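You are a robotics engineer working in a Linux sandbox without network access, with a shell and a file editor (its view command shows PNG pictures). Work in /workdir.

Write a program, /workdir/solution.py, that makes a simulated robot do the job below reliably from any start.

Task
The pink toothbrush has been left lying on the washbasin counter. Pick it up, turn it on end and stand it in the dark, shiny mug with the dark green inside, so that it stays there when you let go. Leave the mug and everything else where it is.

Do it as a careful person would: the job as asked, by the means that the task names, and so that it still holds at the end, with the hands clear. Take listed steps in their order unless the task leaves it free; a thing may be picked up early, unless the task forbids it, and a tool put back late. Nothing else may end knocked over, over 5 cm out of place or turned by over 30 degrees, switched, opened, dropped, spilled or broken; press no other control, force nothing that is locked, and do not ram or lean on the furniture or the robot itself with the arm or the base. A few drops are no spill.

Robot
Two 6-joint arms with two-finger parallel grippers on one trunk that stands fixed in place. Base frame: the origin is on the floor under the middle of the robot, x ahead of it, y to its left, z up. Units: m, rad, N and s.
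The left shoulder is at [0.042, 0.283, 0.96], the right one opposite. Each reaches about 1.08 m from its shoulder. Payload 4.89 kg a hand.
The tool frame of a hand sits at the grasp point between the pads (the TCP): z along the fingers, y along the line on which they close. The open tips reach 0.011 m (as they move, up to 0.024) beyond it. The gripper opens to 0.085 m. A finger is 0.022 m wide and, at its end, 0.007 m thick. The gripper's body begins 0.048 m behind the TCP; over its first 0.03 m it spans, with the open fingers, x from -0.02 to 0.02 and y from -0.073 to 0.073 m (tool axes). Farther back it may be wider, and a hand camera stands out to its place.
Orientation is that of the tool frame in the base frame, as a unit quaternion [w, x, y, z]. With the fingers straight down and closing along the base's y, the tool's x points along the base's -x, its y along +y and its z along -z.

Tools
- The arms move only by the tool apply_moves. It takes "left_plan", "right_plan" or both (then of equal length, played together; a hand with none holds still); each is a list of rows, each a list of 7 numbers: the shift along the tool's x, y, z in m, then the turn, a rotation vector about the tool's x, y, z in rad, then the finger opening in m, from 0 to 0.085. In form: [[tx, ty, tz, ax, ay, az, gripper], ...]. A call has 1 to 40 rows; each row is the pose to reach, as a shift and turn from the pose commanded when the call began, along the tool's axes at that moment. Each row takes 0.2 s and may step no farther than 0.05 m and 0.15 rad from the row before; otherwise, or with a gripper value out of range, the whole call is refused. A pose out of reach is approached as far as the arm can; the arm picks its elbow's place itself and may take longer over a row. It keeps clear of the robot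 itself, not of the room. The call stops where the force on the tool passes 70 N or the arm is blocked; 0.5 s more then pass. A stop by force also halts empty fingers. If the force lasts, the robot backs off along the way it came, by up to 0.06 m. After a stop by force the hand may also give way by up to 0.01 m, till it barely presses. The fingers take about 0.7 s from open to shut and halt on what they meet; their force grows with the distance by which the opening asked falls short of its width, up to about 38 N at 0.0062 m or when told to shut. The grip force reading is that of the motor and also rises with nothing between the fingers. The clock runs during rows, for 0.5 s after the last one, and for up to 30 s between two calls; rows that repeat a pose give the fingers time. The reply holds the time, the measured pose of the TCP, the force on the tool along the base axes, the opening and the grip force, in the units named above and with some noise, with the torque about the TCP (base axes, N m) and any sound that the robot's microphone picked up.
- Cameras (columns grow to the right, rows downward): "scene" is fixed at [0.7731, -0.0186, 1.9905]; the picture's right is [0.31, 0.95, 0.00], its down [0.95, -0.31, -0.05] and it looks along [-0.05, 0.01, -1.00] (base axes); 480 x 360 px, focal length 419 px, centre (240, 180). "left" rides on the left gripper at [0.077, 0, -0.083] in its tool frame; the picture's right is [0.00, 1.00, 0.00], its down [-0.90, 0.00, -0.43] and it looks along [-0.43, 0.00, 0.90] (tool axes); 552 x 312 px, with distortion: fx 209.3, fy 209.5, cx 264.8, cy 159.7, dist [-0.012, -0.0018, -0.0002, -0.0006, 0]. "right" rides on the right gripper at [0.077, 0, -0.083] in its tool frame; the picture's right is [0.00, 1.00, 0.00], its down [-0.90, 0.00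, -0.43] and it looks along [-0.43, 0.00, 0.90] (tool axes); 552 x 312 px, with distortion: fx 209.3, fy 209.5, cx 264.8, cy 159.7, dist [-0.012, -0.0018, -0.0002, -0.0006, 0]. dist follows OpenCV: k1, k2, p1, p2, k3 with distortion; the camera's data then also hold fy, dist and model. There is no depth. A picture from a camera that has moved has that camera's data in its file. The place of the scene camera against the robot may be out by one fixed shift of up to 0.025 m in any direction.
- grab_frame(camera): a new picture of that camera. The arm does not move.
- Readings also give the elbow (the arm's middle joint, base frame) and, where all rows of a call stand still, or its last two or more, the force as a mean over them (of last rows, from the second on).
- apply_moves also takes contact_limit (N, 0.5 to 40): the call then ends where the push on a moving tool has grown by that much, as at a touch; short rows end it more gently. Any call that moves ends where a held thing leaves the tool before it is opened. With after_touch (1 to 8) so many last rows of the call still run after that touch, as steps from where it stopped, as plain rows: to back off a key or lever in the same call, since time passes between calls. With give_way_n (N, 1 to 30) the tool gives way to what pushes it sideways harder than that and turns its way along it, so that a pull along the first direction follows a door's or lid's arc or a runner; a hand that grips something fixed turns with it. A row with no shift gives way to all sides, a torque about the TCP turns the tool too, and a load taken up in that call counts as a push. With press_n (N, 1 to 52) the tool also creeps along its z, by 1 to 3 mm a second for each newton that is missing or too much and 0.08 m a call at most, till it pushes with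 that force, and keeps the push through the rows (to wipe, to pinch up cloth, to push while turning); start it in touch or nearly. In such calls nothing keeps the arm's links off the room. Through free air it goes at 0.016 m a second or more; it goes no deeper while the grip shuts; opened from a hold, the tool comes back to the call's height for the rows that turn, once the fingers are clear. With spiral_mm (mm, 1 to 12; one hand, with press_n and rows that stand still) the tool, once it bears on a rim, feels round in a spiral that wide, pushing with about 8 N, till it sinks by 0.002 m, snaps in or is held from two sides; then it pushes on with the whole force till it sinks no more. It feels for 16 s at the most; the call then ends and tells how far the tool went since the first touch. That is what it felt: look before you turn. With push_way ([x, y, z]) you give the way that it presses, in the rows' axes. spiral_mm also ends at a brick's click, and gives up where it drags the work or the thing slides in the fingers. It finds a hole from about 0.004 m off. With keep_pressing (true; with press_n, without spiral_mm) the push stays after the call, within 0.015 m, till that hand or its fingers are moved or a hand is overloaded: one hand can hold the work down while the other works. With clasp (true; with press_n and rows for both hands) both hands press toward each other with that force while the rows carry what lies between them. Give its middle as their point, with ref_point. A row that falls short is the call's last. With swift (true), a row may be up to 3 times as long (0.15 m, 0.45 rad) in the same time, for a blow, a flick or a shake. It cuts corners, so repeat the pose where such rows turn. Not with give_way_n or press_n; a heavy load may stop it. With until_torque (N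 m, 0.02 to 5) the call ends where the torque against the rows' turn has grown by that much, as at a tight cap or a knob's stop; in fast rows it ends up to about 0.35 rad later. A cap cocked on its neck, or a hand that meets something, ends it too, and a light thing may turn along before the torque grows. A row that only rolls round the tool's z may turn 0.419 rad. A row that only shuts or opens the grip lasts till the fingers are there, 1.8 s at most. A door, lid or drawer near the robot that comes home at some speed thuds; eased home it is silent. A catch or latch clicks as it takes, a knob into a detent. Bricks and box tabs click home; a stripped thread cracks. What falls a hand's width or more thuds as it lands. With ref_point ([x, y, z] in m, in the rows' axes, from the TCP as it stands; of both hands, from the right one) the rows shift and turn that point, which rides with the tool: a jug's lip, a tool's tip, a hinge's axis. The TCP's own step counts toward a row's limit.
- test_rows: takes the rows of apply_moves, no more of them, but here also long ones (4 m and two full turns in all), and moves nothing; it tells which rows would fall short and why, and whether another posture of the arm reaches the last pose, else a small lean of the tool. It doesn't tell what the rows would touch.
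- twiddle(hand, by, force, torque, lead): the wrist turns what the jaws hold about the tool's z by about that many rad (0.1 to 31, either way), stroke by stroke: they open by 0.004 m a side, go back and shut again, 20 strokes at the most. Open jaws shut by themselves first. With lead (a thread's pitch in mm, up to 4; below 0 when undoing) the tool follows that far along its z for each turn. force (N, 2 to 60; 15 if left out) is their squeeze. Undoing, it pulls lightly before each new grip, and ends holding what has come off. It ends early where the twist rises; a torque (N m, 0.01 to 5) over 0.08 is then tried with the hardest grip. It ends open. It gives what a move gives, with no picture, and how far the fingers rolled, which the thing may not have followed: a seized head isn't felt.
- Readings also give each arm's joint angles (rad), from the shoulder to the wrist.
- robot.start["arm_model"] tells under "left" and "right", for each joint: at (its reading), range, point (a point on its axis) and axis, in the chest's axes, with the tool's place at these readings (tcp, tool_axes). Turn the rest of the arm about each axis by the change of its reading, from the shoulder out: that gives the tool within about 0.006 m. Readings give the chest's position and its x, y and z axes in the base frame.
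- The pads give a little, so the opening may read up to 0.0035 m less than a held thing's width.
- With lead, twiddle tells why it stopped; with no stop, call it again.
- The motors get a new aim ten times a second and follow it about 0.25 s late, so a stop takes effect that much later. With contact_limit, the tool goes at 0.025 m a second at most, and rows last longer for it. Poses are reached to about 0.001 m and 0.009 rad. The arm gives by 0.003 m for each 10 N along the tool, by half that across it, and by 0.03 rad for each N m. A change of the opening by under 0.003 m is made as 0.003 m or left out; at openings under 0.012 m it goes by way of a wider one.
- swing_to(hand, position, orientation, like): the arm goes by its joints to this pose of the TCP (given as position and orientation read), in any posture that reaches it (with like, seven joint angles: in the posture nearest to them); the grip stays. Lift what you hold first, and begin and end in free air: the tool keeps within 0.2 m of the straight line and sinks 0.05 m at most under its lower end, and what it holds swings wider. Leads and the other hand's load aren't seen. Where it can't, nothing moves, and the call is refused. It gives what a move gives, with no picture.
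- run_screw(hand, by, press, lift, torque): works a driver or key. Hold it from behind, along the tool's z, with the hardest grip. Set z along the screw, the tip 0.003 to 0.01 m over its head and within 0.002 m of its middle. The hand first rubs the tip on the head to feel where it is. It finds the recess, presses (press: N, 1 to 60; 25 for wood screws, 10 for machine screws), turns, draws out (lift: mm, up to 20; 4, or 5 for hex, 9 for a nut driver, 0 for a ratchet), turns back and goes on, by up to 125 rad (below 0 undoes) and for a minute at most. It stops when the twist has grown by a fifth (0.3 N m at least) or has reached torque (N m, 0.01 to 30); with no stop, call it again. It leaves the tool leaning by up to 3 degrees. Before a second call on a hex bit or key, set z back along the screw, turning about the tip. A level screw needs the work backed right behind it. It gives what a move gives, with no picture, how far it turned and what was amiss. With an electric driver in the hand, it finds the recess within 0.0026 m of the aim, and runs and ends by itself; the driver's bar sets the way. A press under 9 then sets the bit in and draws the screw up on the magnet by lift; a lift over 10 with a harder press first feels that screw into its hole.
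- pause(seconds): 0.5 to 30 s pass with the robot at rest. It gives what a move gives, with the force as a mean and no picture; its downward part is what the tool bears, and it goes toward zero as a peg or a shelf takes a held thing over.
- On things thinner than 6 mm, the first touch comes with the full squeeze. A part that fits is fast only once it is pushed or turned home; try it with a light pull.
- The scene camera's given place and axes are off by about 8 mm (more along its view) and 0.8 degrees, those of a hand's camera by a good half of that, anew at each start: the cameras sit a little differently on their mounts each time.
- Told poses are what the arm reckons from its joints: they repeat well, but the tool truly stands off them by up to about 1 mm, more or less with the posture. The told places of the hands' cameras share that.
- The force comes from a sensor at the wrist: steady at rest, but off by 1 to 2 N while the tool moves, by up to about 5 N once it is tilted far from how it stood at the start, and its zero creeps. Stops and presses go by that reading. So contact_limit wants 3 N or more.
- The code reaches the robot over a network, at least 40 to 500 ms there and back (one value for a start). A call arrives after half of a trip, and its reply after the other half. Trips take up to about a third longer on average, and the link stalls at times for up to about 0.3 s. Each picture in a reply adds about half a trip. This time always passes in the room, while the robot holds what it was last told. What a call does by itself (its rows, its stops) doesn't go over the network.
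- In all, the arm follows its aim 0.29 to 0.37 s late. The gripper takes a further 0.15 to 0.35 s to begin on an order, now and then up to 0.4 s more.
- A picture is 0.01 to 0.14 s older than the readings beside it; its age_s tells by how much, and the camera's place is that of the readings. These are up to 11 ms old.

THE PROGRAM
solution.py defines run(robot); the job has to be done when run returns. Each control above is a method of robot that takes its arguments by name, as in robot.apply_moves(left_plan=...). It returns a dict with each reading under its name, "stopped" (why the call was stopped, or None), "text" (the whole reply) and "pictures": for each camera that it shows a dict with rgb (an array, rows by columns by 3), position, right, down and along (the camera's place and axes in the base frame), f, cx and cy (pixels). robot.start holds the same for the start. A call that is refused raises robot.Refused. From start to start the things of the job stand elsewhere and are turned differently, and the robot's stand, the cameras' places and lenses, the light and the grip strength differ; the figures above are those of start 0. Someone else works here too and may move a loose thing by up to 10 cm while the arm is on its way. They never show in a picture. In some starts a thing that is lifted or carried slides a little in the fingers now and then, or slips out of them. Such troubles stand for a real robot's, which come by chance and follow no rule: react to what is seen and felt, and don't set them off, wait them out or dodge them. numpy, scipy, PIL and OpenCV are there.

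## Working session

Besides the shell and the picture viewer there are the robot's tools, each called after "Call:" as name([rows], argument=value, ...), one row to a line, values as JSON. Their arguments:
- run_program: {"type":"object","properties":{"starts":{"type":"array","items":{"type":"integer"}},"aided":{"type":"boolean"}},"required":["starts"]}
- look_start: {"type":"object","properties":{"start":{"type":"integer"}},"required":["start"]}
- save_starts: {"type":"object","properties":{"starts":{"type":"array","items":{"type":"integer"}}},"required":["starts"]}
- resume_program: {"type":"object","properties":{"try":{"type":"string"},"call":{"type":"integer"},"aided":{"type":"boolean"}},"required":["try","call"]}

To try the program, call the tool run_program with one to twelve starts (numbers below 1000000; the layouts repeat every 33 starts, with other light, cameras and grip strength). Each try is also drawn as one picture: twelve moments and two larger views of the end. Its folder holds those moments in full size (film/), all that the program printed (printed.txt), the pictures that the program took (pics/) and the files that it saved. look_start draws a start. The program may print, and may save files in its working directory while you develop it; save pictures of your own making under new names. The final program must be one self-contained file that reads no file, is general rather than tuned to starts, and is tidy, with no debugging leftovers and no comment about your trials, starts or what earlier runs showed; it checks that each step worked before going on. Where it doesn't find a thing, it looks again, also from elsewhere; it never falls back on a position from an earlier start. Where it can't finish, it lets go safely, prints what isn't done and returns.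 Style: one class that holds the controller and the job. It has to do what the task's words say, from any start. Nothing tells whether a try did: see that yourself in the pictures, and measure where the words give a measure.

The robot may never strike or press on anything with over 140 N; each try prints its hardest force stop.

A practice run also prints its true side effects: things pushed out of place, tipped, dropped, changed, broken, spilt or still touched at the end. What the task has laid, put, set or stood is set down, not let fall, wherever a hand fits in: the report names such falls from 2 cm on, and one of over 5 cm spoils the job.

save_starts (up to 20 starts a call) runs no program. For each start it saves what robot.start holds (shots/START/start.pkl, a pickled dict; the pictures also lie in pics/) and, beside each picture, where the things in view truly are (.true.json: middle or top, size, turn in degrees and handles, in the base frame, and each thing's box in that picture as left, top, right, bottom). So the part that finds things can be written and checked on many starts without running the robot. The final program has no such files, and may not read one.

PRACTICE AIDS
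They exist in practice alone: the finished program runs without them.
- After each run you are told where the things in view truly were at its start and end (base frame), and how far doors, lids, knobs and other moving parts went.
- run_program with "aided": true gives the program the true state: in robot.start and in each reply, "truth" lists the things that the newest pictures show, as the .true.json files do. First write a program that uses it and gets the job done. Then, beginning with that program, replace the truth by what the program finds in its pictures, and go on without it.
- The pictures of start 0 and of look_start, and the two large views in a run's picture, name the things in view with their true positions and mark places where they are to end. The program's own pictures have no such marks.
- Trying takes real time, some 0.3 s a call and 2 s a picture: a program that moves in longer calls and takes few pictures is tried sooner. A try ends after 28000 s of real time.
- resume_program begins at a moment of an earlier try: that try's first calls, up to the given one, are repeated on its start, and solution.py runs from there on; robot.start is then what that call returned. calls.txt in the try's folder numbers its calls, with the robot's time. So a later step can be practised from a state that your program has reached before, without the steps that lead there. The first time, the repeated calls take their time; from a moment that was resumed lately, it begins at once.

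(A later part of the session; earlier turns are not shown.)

```bash
cd /workdir && cat dev/job.py && cat dev/build.sh && cat dev/fake.py
```

```text
# ---------------------------------------------------------------- the job

class ToothbrushJob:
    """Looks, plans and moves until the brush is seen standing in the mug."""

    def __init__(self, robot):
        self.robot = robot
        self.reading = robot.start
        chest = make_pose(robot.start["chest position"], np.transpose(robot.start["chest axes"]))
        self.arms = {hand: read_arm(robot.start["arm_model"][hand], chest) for hand in HANDS}
        self.opening = dict.fromkeys(HANDS, WIDE)
        self.active = None                   # the hand that is not parked
        self.held = None                     # the brush in that hand's tool frame
        self.row_bias = None                 # of that hand's camera, on the held brush's ends
        self.basin = basin_surface()
        self.stand = None                    # the washstand's pose
        self.scene_stand = None              # the same as the scene camera has it
        self.mug = None                      # the middle of its rim

    # ------------------------------------------------------------ readings

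    def pose(self, hand):
        w, x, y, z = self.reading[hand + "_orientation"]
        return make_pose(self.reading[hand + "_position"], Rotation.from_quat([x, y, z, w]).as_matrix())

    def joints(self, hand):
        return np.array(self.reading[hand + "_joint angles"])[self.arms[hand].used]

    def gap(self, hand):
        return self.reading[hand + "_finger_gap"]

    def picture(self, camera):
        return self.robot.grab_frame(camera=camera)["pictures"][camera]

    def local(self, points):
        return apply(np.linalg.inv(self.stand), points)

    # ------------------------------------------------------------ keeping clear

    def clearance(self, hand, joints, opening=None, held=None, touching=False):
        """Least distance from the arm to anything; with touching, pads and brush may meet what is below.

        An arm that is still at work doesn't count for the other one, as it will be parked first.
        """
        arm = self.arms[hand]
        riders = hand_spheres(self.opening[hand] if opening is None else opening)
        hand_count = len(riders)
        if held is not None:
            riders = np.vstack([riders, np.pad(brush_point(held, np.linspace(0.004, BRUSH_LENGTH - 0.004, 12)),
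                                               ((0, 0), (0, 1)), constant_values=0.006)])
        spheres = arm_spheres(arm, joints, riders)
        centres, radii = spheres[:, :3], spheres[:, 3]
        local = self.local(centres)
        cabinet = np.array([[[COUNTER_X[0], COUNTER_Y[0], 0], [0.3, 0.5, COUNTER_TOP]]])
        below = np.where((bowl_radius(local) < 1) & (local[:, 2] > support_height(local)),
                         np.inf, box_distance(cabinet, local))
        below = np.minimum(below, self.basin.query(local, distance_upper_bound=0.15)[0])
        mug = np.full(len(centres), np.inf)
        if self.mug is not None:
            mug = np.hypot(np.maximum(np.linalg.norm(centres[:, :2] - self.mug[:2], axis=1) - MUG_RADIUS, 0),
                           np.maximum(centres[:, 2] - self.mug[2], 0))
        if touching:
            below[:8] = below[hand_count:len(riders)] = mug[hand_count:len(riders)] = np.inf
        room = np.minimum.reduce([below, mug, box_distance(KEEP_OUT, local)]) - radii
        other = HANDS[1 - HANDS.index(hand)]
        other_arm = arm_spheres(self.arms[other], self.joints(other), hand_spheres(self.opening[other]))
        reaching = spheres[:len(riders)][riders[:, 2] > -0.13]
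        own_links = spheres[len(riders):-3]
        between_arms = np.inf if other == self.active else sphere_gap(spheres, other_arm) - 0.02
        return min(room.min(), between_arms, sphere_gap(reaching, own_links),
                   (box_distance(TRUNK, reaching[:, :3]) - reaching[:, 3]).min())

    def room_at(self, hand, poses, **state):
        """The least clearance at these tool poses, lessened near a joint's end; -1 if one is out of reach."""
        least = ENOUGH_ROOM
        for pose in poses:
            joints = inverse(self.arms[hand], pose)
            if joints is None:
                return -1.0
            least = min(least, 0.1 * joint_slack(self.arms[hand], joints), self.clearance(hand, joints, **state))
        return least

    def leg(self, hand, start, goal, straight):
        """Joint angles from start to goal, the TCP on a straight line if asked; None if that can't be."""
        arm = self.arms[hand]
        ends = [forward(arm, joints)[0][:3, 3] for joints in (start, goal)]
        count = 2 + int(max(np.abs(goal - start).max() / 0.08, np.linalg.norm(ends[1] - ends[0]) / 0.02))
        path = np.linspace(start, goal, count)
        if straight:
            for i, position in list(enumerate(np.linspace(*ends, count)))[1:-1]:
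                joints = inverse(arm, make_pose(position, forward(arm, path[i])[0][:3, :3]))
                if joints is None or np.abs(joints - path[i - 1]).max() > 0.3:
                    return None
                path[i] = joints
        return path

    def route(self, hand, goal):
        """Tool poses on a clear way to the goal: direct if possible, else by way of higher points."""
        arm, here, held = self.arms[hand], self.pose(hand), self.held
        start, end = self.joints(hand), inverse(arm, goal)
        if end is None:
            raise Setback(f"the {hand} hand can't reach its goal")
        tight_ends = [(pose[:3, 3], self.clearance(hand, joints, held=held))
                      for pose, joints in ((here, start), (goal, end))]

        def clear_leg(a, b):
            for straight in (True, False):
                path = self.leg(hand, a, b, straight)
                if path is None:
                    continue
                poses = [forward(arm, joints)[0] for joints in path]
                if all(self.clearance(hand, joints, held=held) > min(PATH_MARGIN, *(
                        room - 0.003 + 0.1 * np.linalg.norm(pose[:3, 3] - place) for place, room in tight_ends))
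                       for joints, pose in zip(path, poses)):
                    return poses[1:]
            return None

        halfway = (start + end) / 2
        detours = [[]]
        for rise in (0.04, 0.08, 0.15):
            ups = [inverse(arm, shifted(pose, rise * UP)) for pose in (here, forward(arm, halfway)[0], goal)]
            detours += [[ups[1]], [ups[0]], [ups[2]], [ups[0], ups[2]]]
        spread = np.random.default_rng(0).normal(size=(150, 6)) * np.linspace(0.1, 0.7, 150)[:, None]
        detours += [[inverse(arm, forward(arm, halfway + change)[0])] for change in spread]
        for stops in detours:
            if any(stop is None or self.clearance(hand, stop, held=held) < PATH_MARGIN for stop in stops):
                continue
            poses = []
            for a, b in zip([start] + stops, stops + [end]):
                part = clear_leg(a, b)
                if part is None:
                    break
                poses += part
            else:
                return poses[:-1] + [goal]
        raise Setback(f"no clear way for the {hand} hand")

    # ------------------------------------------------------------ moving

    def send(self, hand, poses, **options):
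        """One call of apply_moves through these poses; returns why it stopped, if it did."""
        here = self.pose(hand)
        rows = [[*apply(np.linalg.inv(here), pose[:3, 3]), *turn_between(here, pose), self.opening[hand]]
                for pose in poses]
        self.reading = self.robot.apply_moves(**{hand + "_plan": np.array(rows).tolist()}, **options)
        dbg('send', hand, len(rows), options, self.reading["stopped"], self.pose(hand)[:3, 3], 'err', self.pose(hand)[:3, 3] - poses[-1][:3, 3], 'gap', self.gap(hand), 'F', self.reading[hand + '_force'], self.reading['time_s'])
        if self.held is not None and self.gap(hand) < EMPTY_GAP:
            self.held = None
            raise Setback("the brush has slipped out of the fingers")
        return self.reading["stopped"]

    def move(self, hand, poses, step=0.035, touch=None):
        """Moves through the poses; with touch (N), ends at a contact and tells whether there was one."""
        rows = spaced([self.pose(hand), *poses], step, 0.11)
        rows.append(rows[-1])
        options = {"contact_limit": touch} if touch else {}
        for part in np.array_split(rows, -(-len(rows) // 22)):
            stopped = self.send(hand, part, **options)
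            if stopped and touch and "force" in stopped:
                return True
            here = self.pose(hand)
            if (stopped or np.linalg.norm(here[:3, 3] - part[-1][:3, 3]) > 0.012
                    or np.linalg.norm(turn_between(here, part[-1])) > 0.08):
                raise Setback(f"the {hand} hand did not arrive ({stopped or 'out of reach'})")
        return False

    def set_fingers(self, hand, opening):
        self.opening[hand] = opening
        self.send(hand, [self.pose(hand)] * 3)

    def travel(self, hand, goal):
        """Takes a hand to the goal on a clear way, the other one being parked first."""
        if self.active != hand:
            self.park(HANDS[1 - HANDS.index(hand)])
            self.active = hand
        self.move(hand, self.route(hand, goal))

    def park(self, hand):
        """Folds an arm up over its base, away from the counter."""
        base = self.arms[hand].points[0]
        outward = np.sign(base[1])
        places = [make_pose(base * [1, 1, 0] + 0.3 * heading(yaw) + 1.28 * UP, axes_from(-UP, -heading(yaw)))
                  for yaw in outward * np.radians([0, 35, -35])]
        places = [place for place in places if self.room_at(hand, [place]) >= ENOUGH_ROOM]
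        if not places:
            raise Setback(f"no place to park the {hand} hand")
        goal = max(places, key=lambda place: min(np.linalg.norm(self.local(place[:3, 3])[:2]), 0.9))
        if np.linalg.norm(goal[:3, 3] - self.pose(hand)[:3, 3]) > 0.02:
            self.move(hand, self.route(hand, goal))

    # ------------------------------------------------------------ looking

    def viewpoint(self, hand, target, distance, bearing=0.0, least_slant=10):
        """The steepest free pose from which the hand's camera has the target above the fingers."""
        way = turn(bearing * UP) @ unit(reject(target - self.arms[hand].points[0], UP))
        for slant, farther in itertools.product(np.radians(range(least_slant, 66, 5)), (1, 1.2)):
            sight = np.sin(slant) * way - np.cos(slant) * UP
            tilt = slant + np.radians(8) - CAMERA_PITCH
            rotation = axes_from(np.sin(tilt) * way - np.cos(tilt) * UP, -way)
            pose = make_pose(target - farther * distance * sight - rotation @ CAMERA_IN_TOOL, rotation)
            if self.room_at(hand, [pose], held=self.held) > PATH_MARGIN:
                return pose
        return None

    def view(self, hand, target, distance, **how):
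        pose = self.viewpoint(hand, target, distance, **how)
        if pose is None:
            return None
        self.travel(hand, pose)
        return self.picture(hand)

    def nearer_hand(self, point):
        return min(HANDS, key=lambda hand: np.linalg.norm(point - self.arms[hand].points[1]))

    def overviews(self, spots):
        """Pictures with the washstand's pose in each, from more and more places."""
        if self.active:
            yield self.picture(self.active), self.stand
        yield self.picture("scene"), self.scene_stand
        if self.active and self.held is not None:
            return
        for y, bearing in itertools.product(spots, (0.0, 0.5)):
            target = apply(self.stand, [-0.05, y, COUNTER_TOP])
            pic = self.view(self.nearer_hand(target), target, 0.36, bearing=bearing)
            if pic is not None:
                yield pic, self.stand
                yield self.picture("scene"), self.scene_stand

    def find_washstand(self):
        for pic in (self.robot.start["pictures"]["scene"], None, *HANDS):
            pic = pic if isinstance(pic, dict) else self.picture(pic or "scene")
            score, place = fit_washstand(pic, spot_washstand(pic))
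            if score > WASHSTAND_SEEN:
                self.stand = self.scene_stand = level_pose(*place)
                dbg('scene stand', score, place)
                return place
        raise Setback("the washstand is not to be seen")

    def survey_washstand(self, hand, place):
        """The scene camera is out by centimetres, so a hand's camera measures the washstand again."""
        for bearing in (0.0, 0.4, -0.4):
            pic = self.view(hand, apply(self.stand, [-0.05, -0.05, COUNTER_TOP]), 0.38, bearing=bearing)
            if pic is not None:
                score, better = fit_washstand(pic, place)
                dbg('hand stand', score, better)
                if score > WASHSTAND_SEEN:
                    self.stand = level_pose(*better)
                    return
        raise Setback("the washstand is not to be seen from the hand")

    def find_mug(self):
        pictures = itertools.chain([(self.picture("scene"), self.scene_stand)], self.overviews((0.28, 0, -0.3)))
        for pic, stand in pictures:
            score, rim = spot_mug(pic, stand)
            dbg('mug', score, rim)
            if score > MUG_SEEN:
                self.mug = apply(self.stand @ np.linalg.inv(stand), rim)
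                return
        raise Setback("the mug is not to be seen")

    def lies_flat(self, brush):
        return basin_radius(self.local(brush_point(brush, np.linspace(0.02, PINK_LENGTH, 8)))).min() > 1

    def on_counter(self, brush):
        return Brush(brush.foot + (COUNTER_TOP + BRUSH_AXIS_HEIGHT - brush.foot[2]) * UP, brush.axis)

    def find_brush(self):
        for pic, stand in self.overviews((-0.3, 0, 0.28)):
            score, lead, brush = spot_brush(pic, stand)
            dbg('brush', score, lead, brush)
            if score > BRUSH_SEEN:
                brush = carried(self.stand @ np.linalg.inv(stand), brush)
                return self.on_counter(brush) if self.lies_flat(brush) else self.measure_brush(brush)
        raise Setback("the brush is not to be seen")

    def measure_brush(self, brush):
        middle = brush_point(brush, BRUSH_BALANCE)
        for bearing in (0.7, -0.7):
            self.view(self.nearer_hand(middle), middle, 0.25, bearing=bearing, least_slant=25)
        raise SystemExit("in the basin")

    def follow_grip(self, hand):
        """Notes how the brush has slid or pivoted in the fingers; False if it doesn't show between them."""
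        pic, tool = self.picture(hand), self.pose(hand)
        rows, expected = pink_rows(pic, self.stand), end_rows(pic, tool, *self.held)
        if rows[1] - rows[0] < 30:
            return False
        if self.row_bias is None:
            self.row_bias = np.clip(rows - expected, -14, 14)
        in_view = (rows > 0) & (rows < len(pic["rgb"]))
        dbg('rows', rows, expected, self.row_bias)
        rows -= in_view * self.row_bias
        if abs(rows - expected)[0 if in_view[0] else 1] > 4:
            self.held = refit_held(pic, tool, self.held, rows)
            dbg('REFIT', self.held)
        return True

    def stands_in_mug(self, hand):
        for bearing in (0.7, -0.5, 0):
            self.view(hand, self.mug, 0.22, bearing=bearing, least_slant=30)
        self.picture("scene")
        return True

    # ------------------------------------------------------------ planning

    def grasp_room(self, hand, pose):
        poses = [pose, backed_off(pose, STAND_OFF / 2), backed_off(pose, STAND_OFF), shifted(pose, LIFT * UP)]
        return self.room_at(hand, poses, opening=AJAR, touching=True)

    def mug_pose(self, held, way, height):
        """Tool pose with the leaning brush's end just past the mug's middle, at a height over the counter."""
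        foot = self.mug + 0.006 * way + (height - MUG_HEIGHT) * UP
        return holding_pose(held, Brush(foot, np.cos(LEAN) * UP - np.sin(LEAN) * way), way)

    def way_to_mug(self, hand, held):
        """The level direction of the roomiest approach to the mug; None if the brush can't go in, held so."""
        ahead = unit(reject(self.mug - self.arms[hand].points[1], UP))
        options = []
        for bearing in np.radians(range(-60, 61, 10)):
            way = turn(bearing * UP) @ ahead
            down = self.mug_pose(held, way, MUG_FLOOR + 0.006)
            rooms = [self.room_at(hand, [pose], opening=AJAR)
                     for pose in (down, backed_off(down, STAND_OFF), self.mug_pose(held, way, HOVER))]
            if min(rooms) > 0.002:
                options.append((sum(rooms) - 0.005 * abs(bearing), way))
        return max(options, key=lambda option: option[0])[1] if options else None

    def neck_grips(self, hand, brush):
        """Grips with which this hand can go on to stand the brush in the mug, the best first."""
        options = []
        for pitch, skew in itertools.product((35, 40, 30, 25), (0, 6, -6)):
            grip = Grip(NECK_GRIP, np.radians(pitch), 0.0, np.radians(skew), 1)
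            room = self.grasp_room(hand, grasp_pose(brush, grip))
            if room > SNUG:
                options.append((room - 2e-4 * abs(pitch - 36) - 1e-3 * abs(skew), grip))
        for _, grip in sorted(options, key=lambda option: -option[0]):
            if self.way_to_mug(hand, as_held(grasp_pose(brush, grip), brush)) is not None:
                yield grip

    def good_places(self, brush):
        """Places on the bare counter where the brush is easy to take by the neck, the least turned first."""
        placer, grip = self.nearer_hand(self.mug), Grip(NECK_GRIP, np.radians(36), 0.0, 0.0, 1)
        places = []
        for x, y, yaw in itertools.product((-0.12, -0.08, -0.03), (-0.33, -0.3, -0.27), np.radians(range(0, 360, 20))):
            middle = np.array([x, y, COUNTER_TOP + BRUSH_AXIS_HEIGHT])
            place = Brush(middle - heading(yaw) * BRUSH_LENGTH / 2, heading(yaw))
            body = brush_point(place, np.linspace(0, BRUSH_LENGTH, 7))
            if (basin_radius(body).min() > 1.1 and box_distance(KEEP_OUT, body).min() > 0.025
                    and (body[:, :2] > [COUNTER_X[0] + 0.015, COUNTER_Y[0] + 0.015]).all()):
                place = carried(self.stand, place)
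                places.append((self.grasp_room(placer, grasp_pose(place, grip)), place))
        least = max(room for room, _ in places) - 0.005
        return sorted((place for room, place in places if room > least), key=lambda place: -brush.axis @ place.axis)

    def laying_pose(self, hand, held, places):
        """The tool pose that lays the held brush at the first place within the hand's reach, or None."""
        poses = (holding_pose(held, place, -UP) for place in places)
        return next((pose for pose in poses
                     if self.grasp_room(hand, shifted(pose, 0.004 * UP)) > SNUG), None)

    def choose_grip(self, brush):
        """(hand, grip): by the neck with the hand nearer the mug, else any way to lay the brush better."""
        placer = self.nearer_hand(self.mug)
        for grip in self.neck_grips(placer, brush) if self.lies_flat(brush) else ():
            return placer, grip
        options = []
        for hand, station, pitch, roll, side in itertools.product(
                HANDS, (0.05, 0.08, 0.11), (0, 15, -15, 30, -30), (0, 10, -10, 20, -20), (1, -1)):
            grip = Grip(station, np.radians(pitch), np.radians(roll), 0.0, side)
            room = self.grasp_room(hand, grasp_pose(brush, grip))
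            awkward = 0.1 * abs(station - BRUSH_BALANCE) + 1e-4 * abs(pitch) + 5e-4 * abs(roll) - 0.002 * side
            if room > -0.003:
                options.append((min(room, 0.018) - awkward, hand, grip))
        places = self.good_places(brush)
        for _, hand, grip in sorted(options, key=lambda option: -option[0]):
            if self.laying_pose(hand, as_held(grasp_pose(brush, grip), brush), places) is not None:
                return hand, grip
        raise Setback("there is no room to take hold of the brush")

    # ------------------------------------------------------------ steps

    def pick_up(self, brush):
        hand, grip = self.choose_grip(brush)
        dbg('grip', hand, grip)
        self.opening[hand] = AJAR
        self.travel(hand, backed_off(grasp_pose(brush, grip), STAND_OFF))
        score, lead, seen = spot_brush(self.picture(hand), self.stand)
        dbg('close', score, lead, seen)
        seen = self.on_counter(seen)
        grasp = grasp_pose(seen, grip)
        if (score < BRUSH_SEEN or np.linalg.norm(seen.foot - brush.foot) > 0.035
                or seen.axis @ brush.axis < np.cos(0.15) or self.grasp_room(hand, grasp) < -0.005):
            raise Setback("the brush is not where it was seen")
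        self.move(hand, [backed_off(grasp, STAND_OFF / 2), backed_off(grasp, 0.022)], step=0.02)
        self.move(hand, [shifted(grasp, 0.005 * UP)], step=0.005, touch=4)
        if self.move(hand, [shifted(grasp, -0.008 * UP)], step=0.002, touch=4):
            rise = self.pose(hand)[2, 3] - grasp[2, 3]
            dbg('touch at', rise)
            if rise > 0.005:
                raise Setback("something is in the fingers' way")
            grasp = shifted(grasp, (rise + 0.002) * UP)
        self.move(hand, [grasp])
        self.set_fingers(hand, SHUT)
        self.held, self.row_bias = as_held(grasp_pose(seen, grip), seen), None
        if not (EMPTY_GAP < self.gap(hand) < 0.019 and self.follow_grip(hand)):
            self.held = None
            raise Setback("the fingers did not close on the brush")
        self.move(hand, [shifted(grasp, LIFT * UP)], step=0.015)
        self.follow_grip(hand)

    def let_go(self, hand):
        self.held = None
        self.set_fingers(hand, AJAR)
        self.move(hand, [backed_off(self.pose(hand), STAND_OFF)], step=0.02)

    def lay_down(self, hand):
        places = self.good_places(carried(self.pose(hand), self.held))
        for height in (LIFT, 0.015):
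            down = self.laying_pose(hand, self.held, places)
            if down is None:
                raise Setback("there is no place to lay the brush")
            self.travel(hand, shifted(down, height * UP))
            self.follow_grip(hand)
        if not self.move(hand, [shifted(down, -0.012 * UP)], step=0.002, touch=4):
            raise Setback("the brush did not meet the counter")
        self.let_go(hand)

    def check_mug(self, hand):
        """Measures the mug again with the hand's camera."""
        score, rim = spot_mug(self.picture(hand), self.stand)
        dbg('mug look', score, rim)
        expected, self.mug = self.mug, rim if score > MUG_SEEN else self.mug
        return score > MUG_SEEN and np.linalg.norm(rim - expected)

    def put_in_mug(self, hand, way):
        hover = self.mug_pose(self.held, way, HOVER)
        if np.linalg.norm(self.pose(hand)[:2, 3] - hover[:2, 3]) > 0.2:
            over_basin = apply(self.stand, [-0.04, -0.06, COUNTER_TOP + 0.045])
            self.travel(hand, shifted(hover, over_basin - apply(hover, self.held.foot)))
            self.follow_grip(hand)
        self.travel(hand, self.mug_pose(self.held, way, HOVER))
        self.follow_grip(hand)
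        self.check_mug(hand)
        self.move(hand, [self.mug_pose(self.held, way, HOVER - 0.015)], step=0.02)
        if self.move(hand, [self.mug_pose(self.held, way, MUG_HEIGHT - 0.03)], step=0.005, touch=4):
            raise Setback("the brush has met something above the mug's floor")
        self.check_mug(hand)
        if not self.move(hand, [self.mug_pose(self.held, way, MUG_FLOOR + 0.012)], step=0.005, touch=4):
            self.move(hand, [self.mug_pose(self.held, way, MUG_FLOOR - 0.006)], step=0.0015, touch=3)
        dbg('foot at', apply(self.pose(hand), self.held.foot) - COUNTER_TOP * UP)
        self.picture(hand)
        self.let_go(hand)
        self.picture(hand)

    def withdraw(self):
        """After a setback: opens empty fingers and lifts the hand out of any tight spot."""
        hand = self.active
        if hand is None:
            return
        self.reading = self.robot.pause(seconds=0.5)
        if self.gap(hand) < EMPTY_GAP:
            self.held = None
        if self.held is None:
            self.set_fingers(hand, AJAR)
        here = self.pose(hand)
        for rise in np.arange(0, 0.17, 0.02):
            free = shifted(here, rise * UP) if self.held is not None else backed_off(here, rise)
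            if self.room_at(hand, [free], held=self.held) > 0.02:
                self.move(hand, [free], step=0.02)
                return

    def attempt(self):
        """Takes the job a stage further; True when the brush is seen standing in the mug."""
        self.find_mug()
        if self.held is None:
            self.pick_up(self.find_brush())
        hand = self.active
        way = self.way_to_mug(hand, self.held)
        if way is None:
            self.lay_down(hand)
            return False
        self.put_in_mug(hand, way)
        return self.stands_in_mug(hand)

    def run(self):
        place = self.find_washstand()
        self.find_mug()
        self.survey_washstand(self.nearer_hand(self.mug), place)
        for _ in range(ROUNDS):
            try:
                if self.attempt():
                    return
            except (Setback, self.robot.Refused) as setback:
                print(f"Looking again: {setback}.")
                dbg('SETBACK', setback)
                self.withdraw()


def run(robot):
    ToothbrushJob(robot).run()
cd /workdir
( cat dev/top.py dev/job.py; cat <<'F'


def dbg(*a):
    with np.printoptions(precision=4, suppress=True, linewidth=250), open("log.txt", "a") as f:
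        print(*[round(float(x), 4) if isinstance(x, (float, np.floating)) else x for x in a], file=f)
F
[ -n "$1" ] && cat "$1"
) > solution.py
python3 -c "import solution"
"""Kinematic stand-in for planning checks"""
import sys,time,pickle,json; sys.path.insert(0,'/workdir')
import solution as S
from solution import *
np.set_printoptions(precision=3,suppress=True,linewidth=200)
class Fake:
    class Refused(Exception): pass
    def __init__(s,i):
        s.start=pickle.load(open(f'/workdir/shots/{i}/start.pkl','rb')); s.r=dict(s.start)
        s.T={t['name']:t for t in json.load(open(f'/workdir/shots/{i}/pics/000_scene.true.json'))['things']}
        s.rows=0
    def apply_moves(s,left_plan=None,right_plan=None,**k):
        h='left' if left_plan else 'right'; rows=np.array(left_plan or right_plan); s.rows+=len(rows)
        d=np.diff(np.vstack([np.zeros(7),rows]),axis=0)
        assert np.linalg.norm(d[:,:3],axis=1).max()<0.05 and np.linalg.norm(d[:,3:6],axis=1).max()<0.15, d
        T=s.job.pose(h)@make_pose(rows[-1,:3],turn(rows[-1,3:6])); q=inverse(s.job.arms[h],T)
        s.r=dict(s.r); x,y,z,w=Rotation.from_matrix(T[:3,:3]).as_quat()
        s.r[h+'_position']=T[:3,3]; s.r[h+'_orientation']=[w,x,y,z]; s.r[h+'_joint angles']=np.insert(q,2,0)
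        s.r[h+'_finger_gap']=max(rows[-1,6],0.008); return s.r
    def grab_frame(s,camera): return s.start
    def pause(s,seconds): return s.r
def make(i):
    f=Fake(i); j=ToothbrushJob(f); f.job=j
    pl=j.find_washstand(); sc,pl=fit_washstand(f.start['pictures']['right'],pl); j.stand=level_pose(*pl)
    j.mug=np.array(f.T['tooth mug']['centre'])+0.05*UP
    b=f.T['toothbrush']; u=heading(np.radians(b['yaw'])); br=Brush(np.array([*b['centre'][:2],0.842])-0.092*u,u)
    return f,j,br
```

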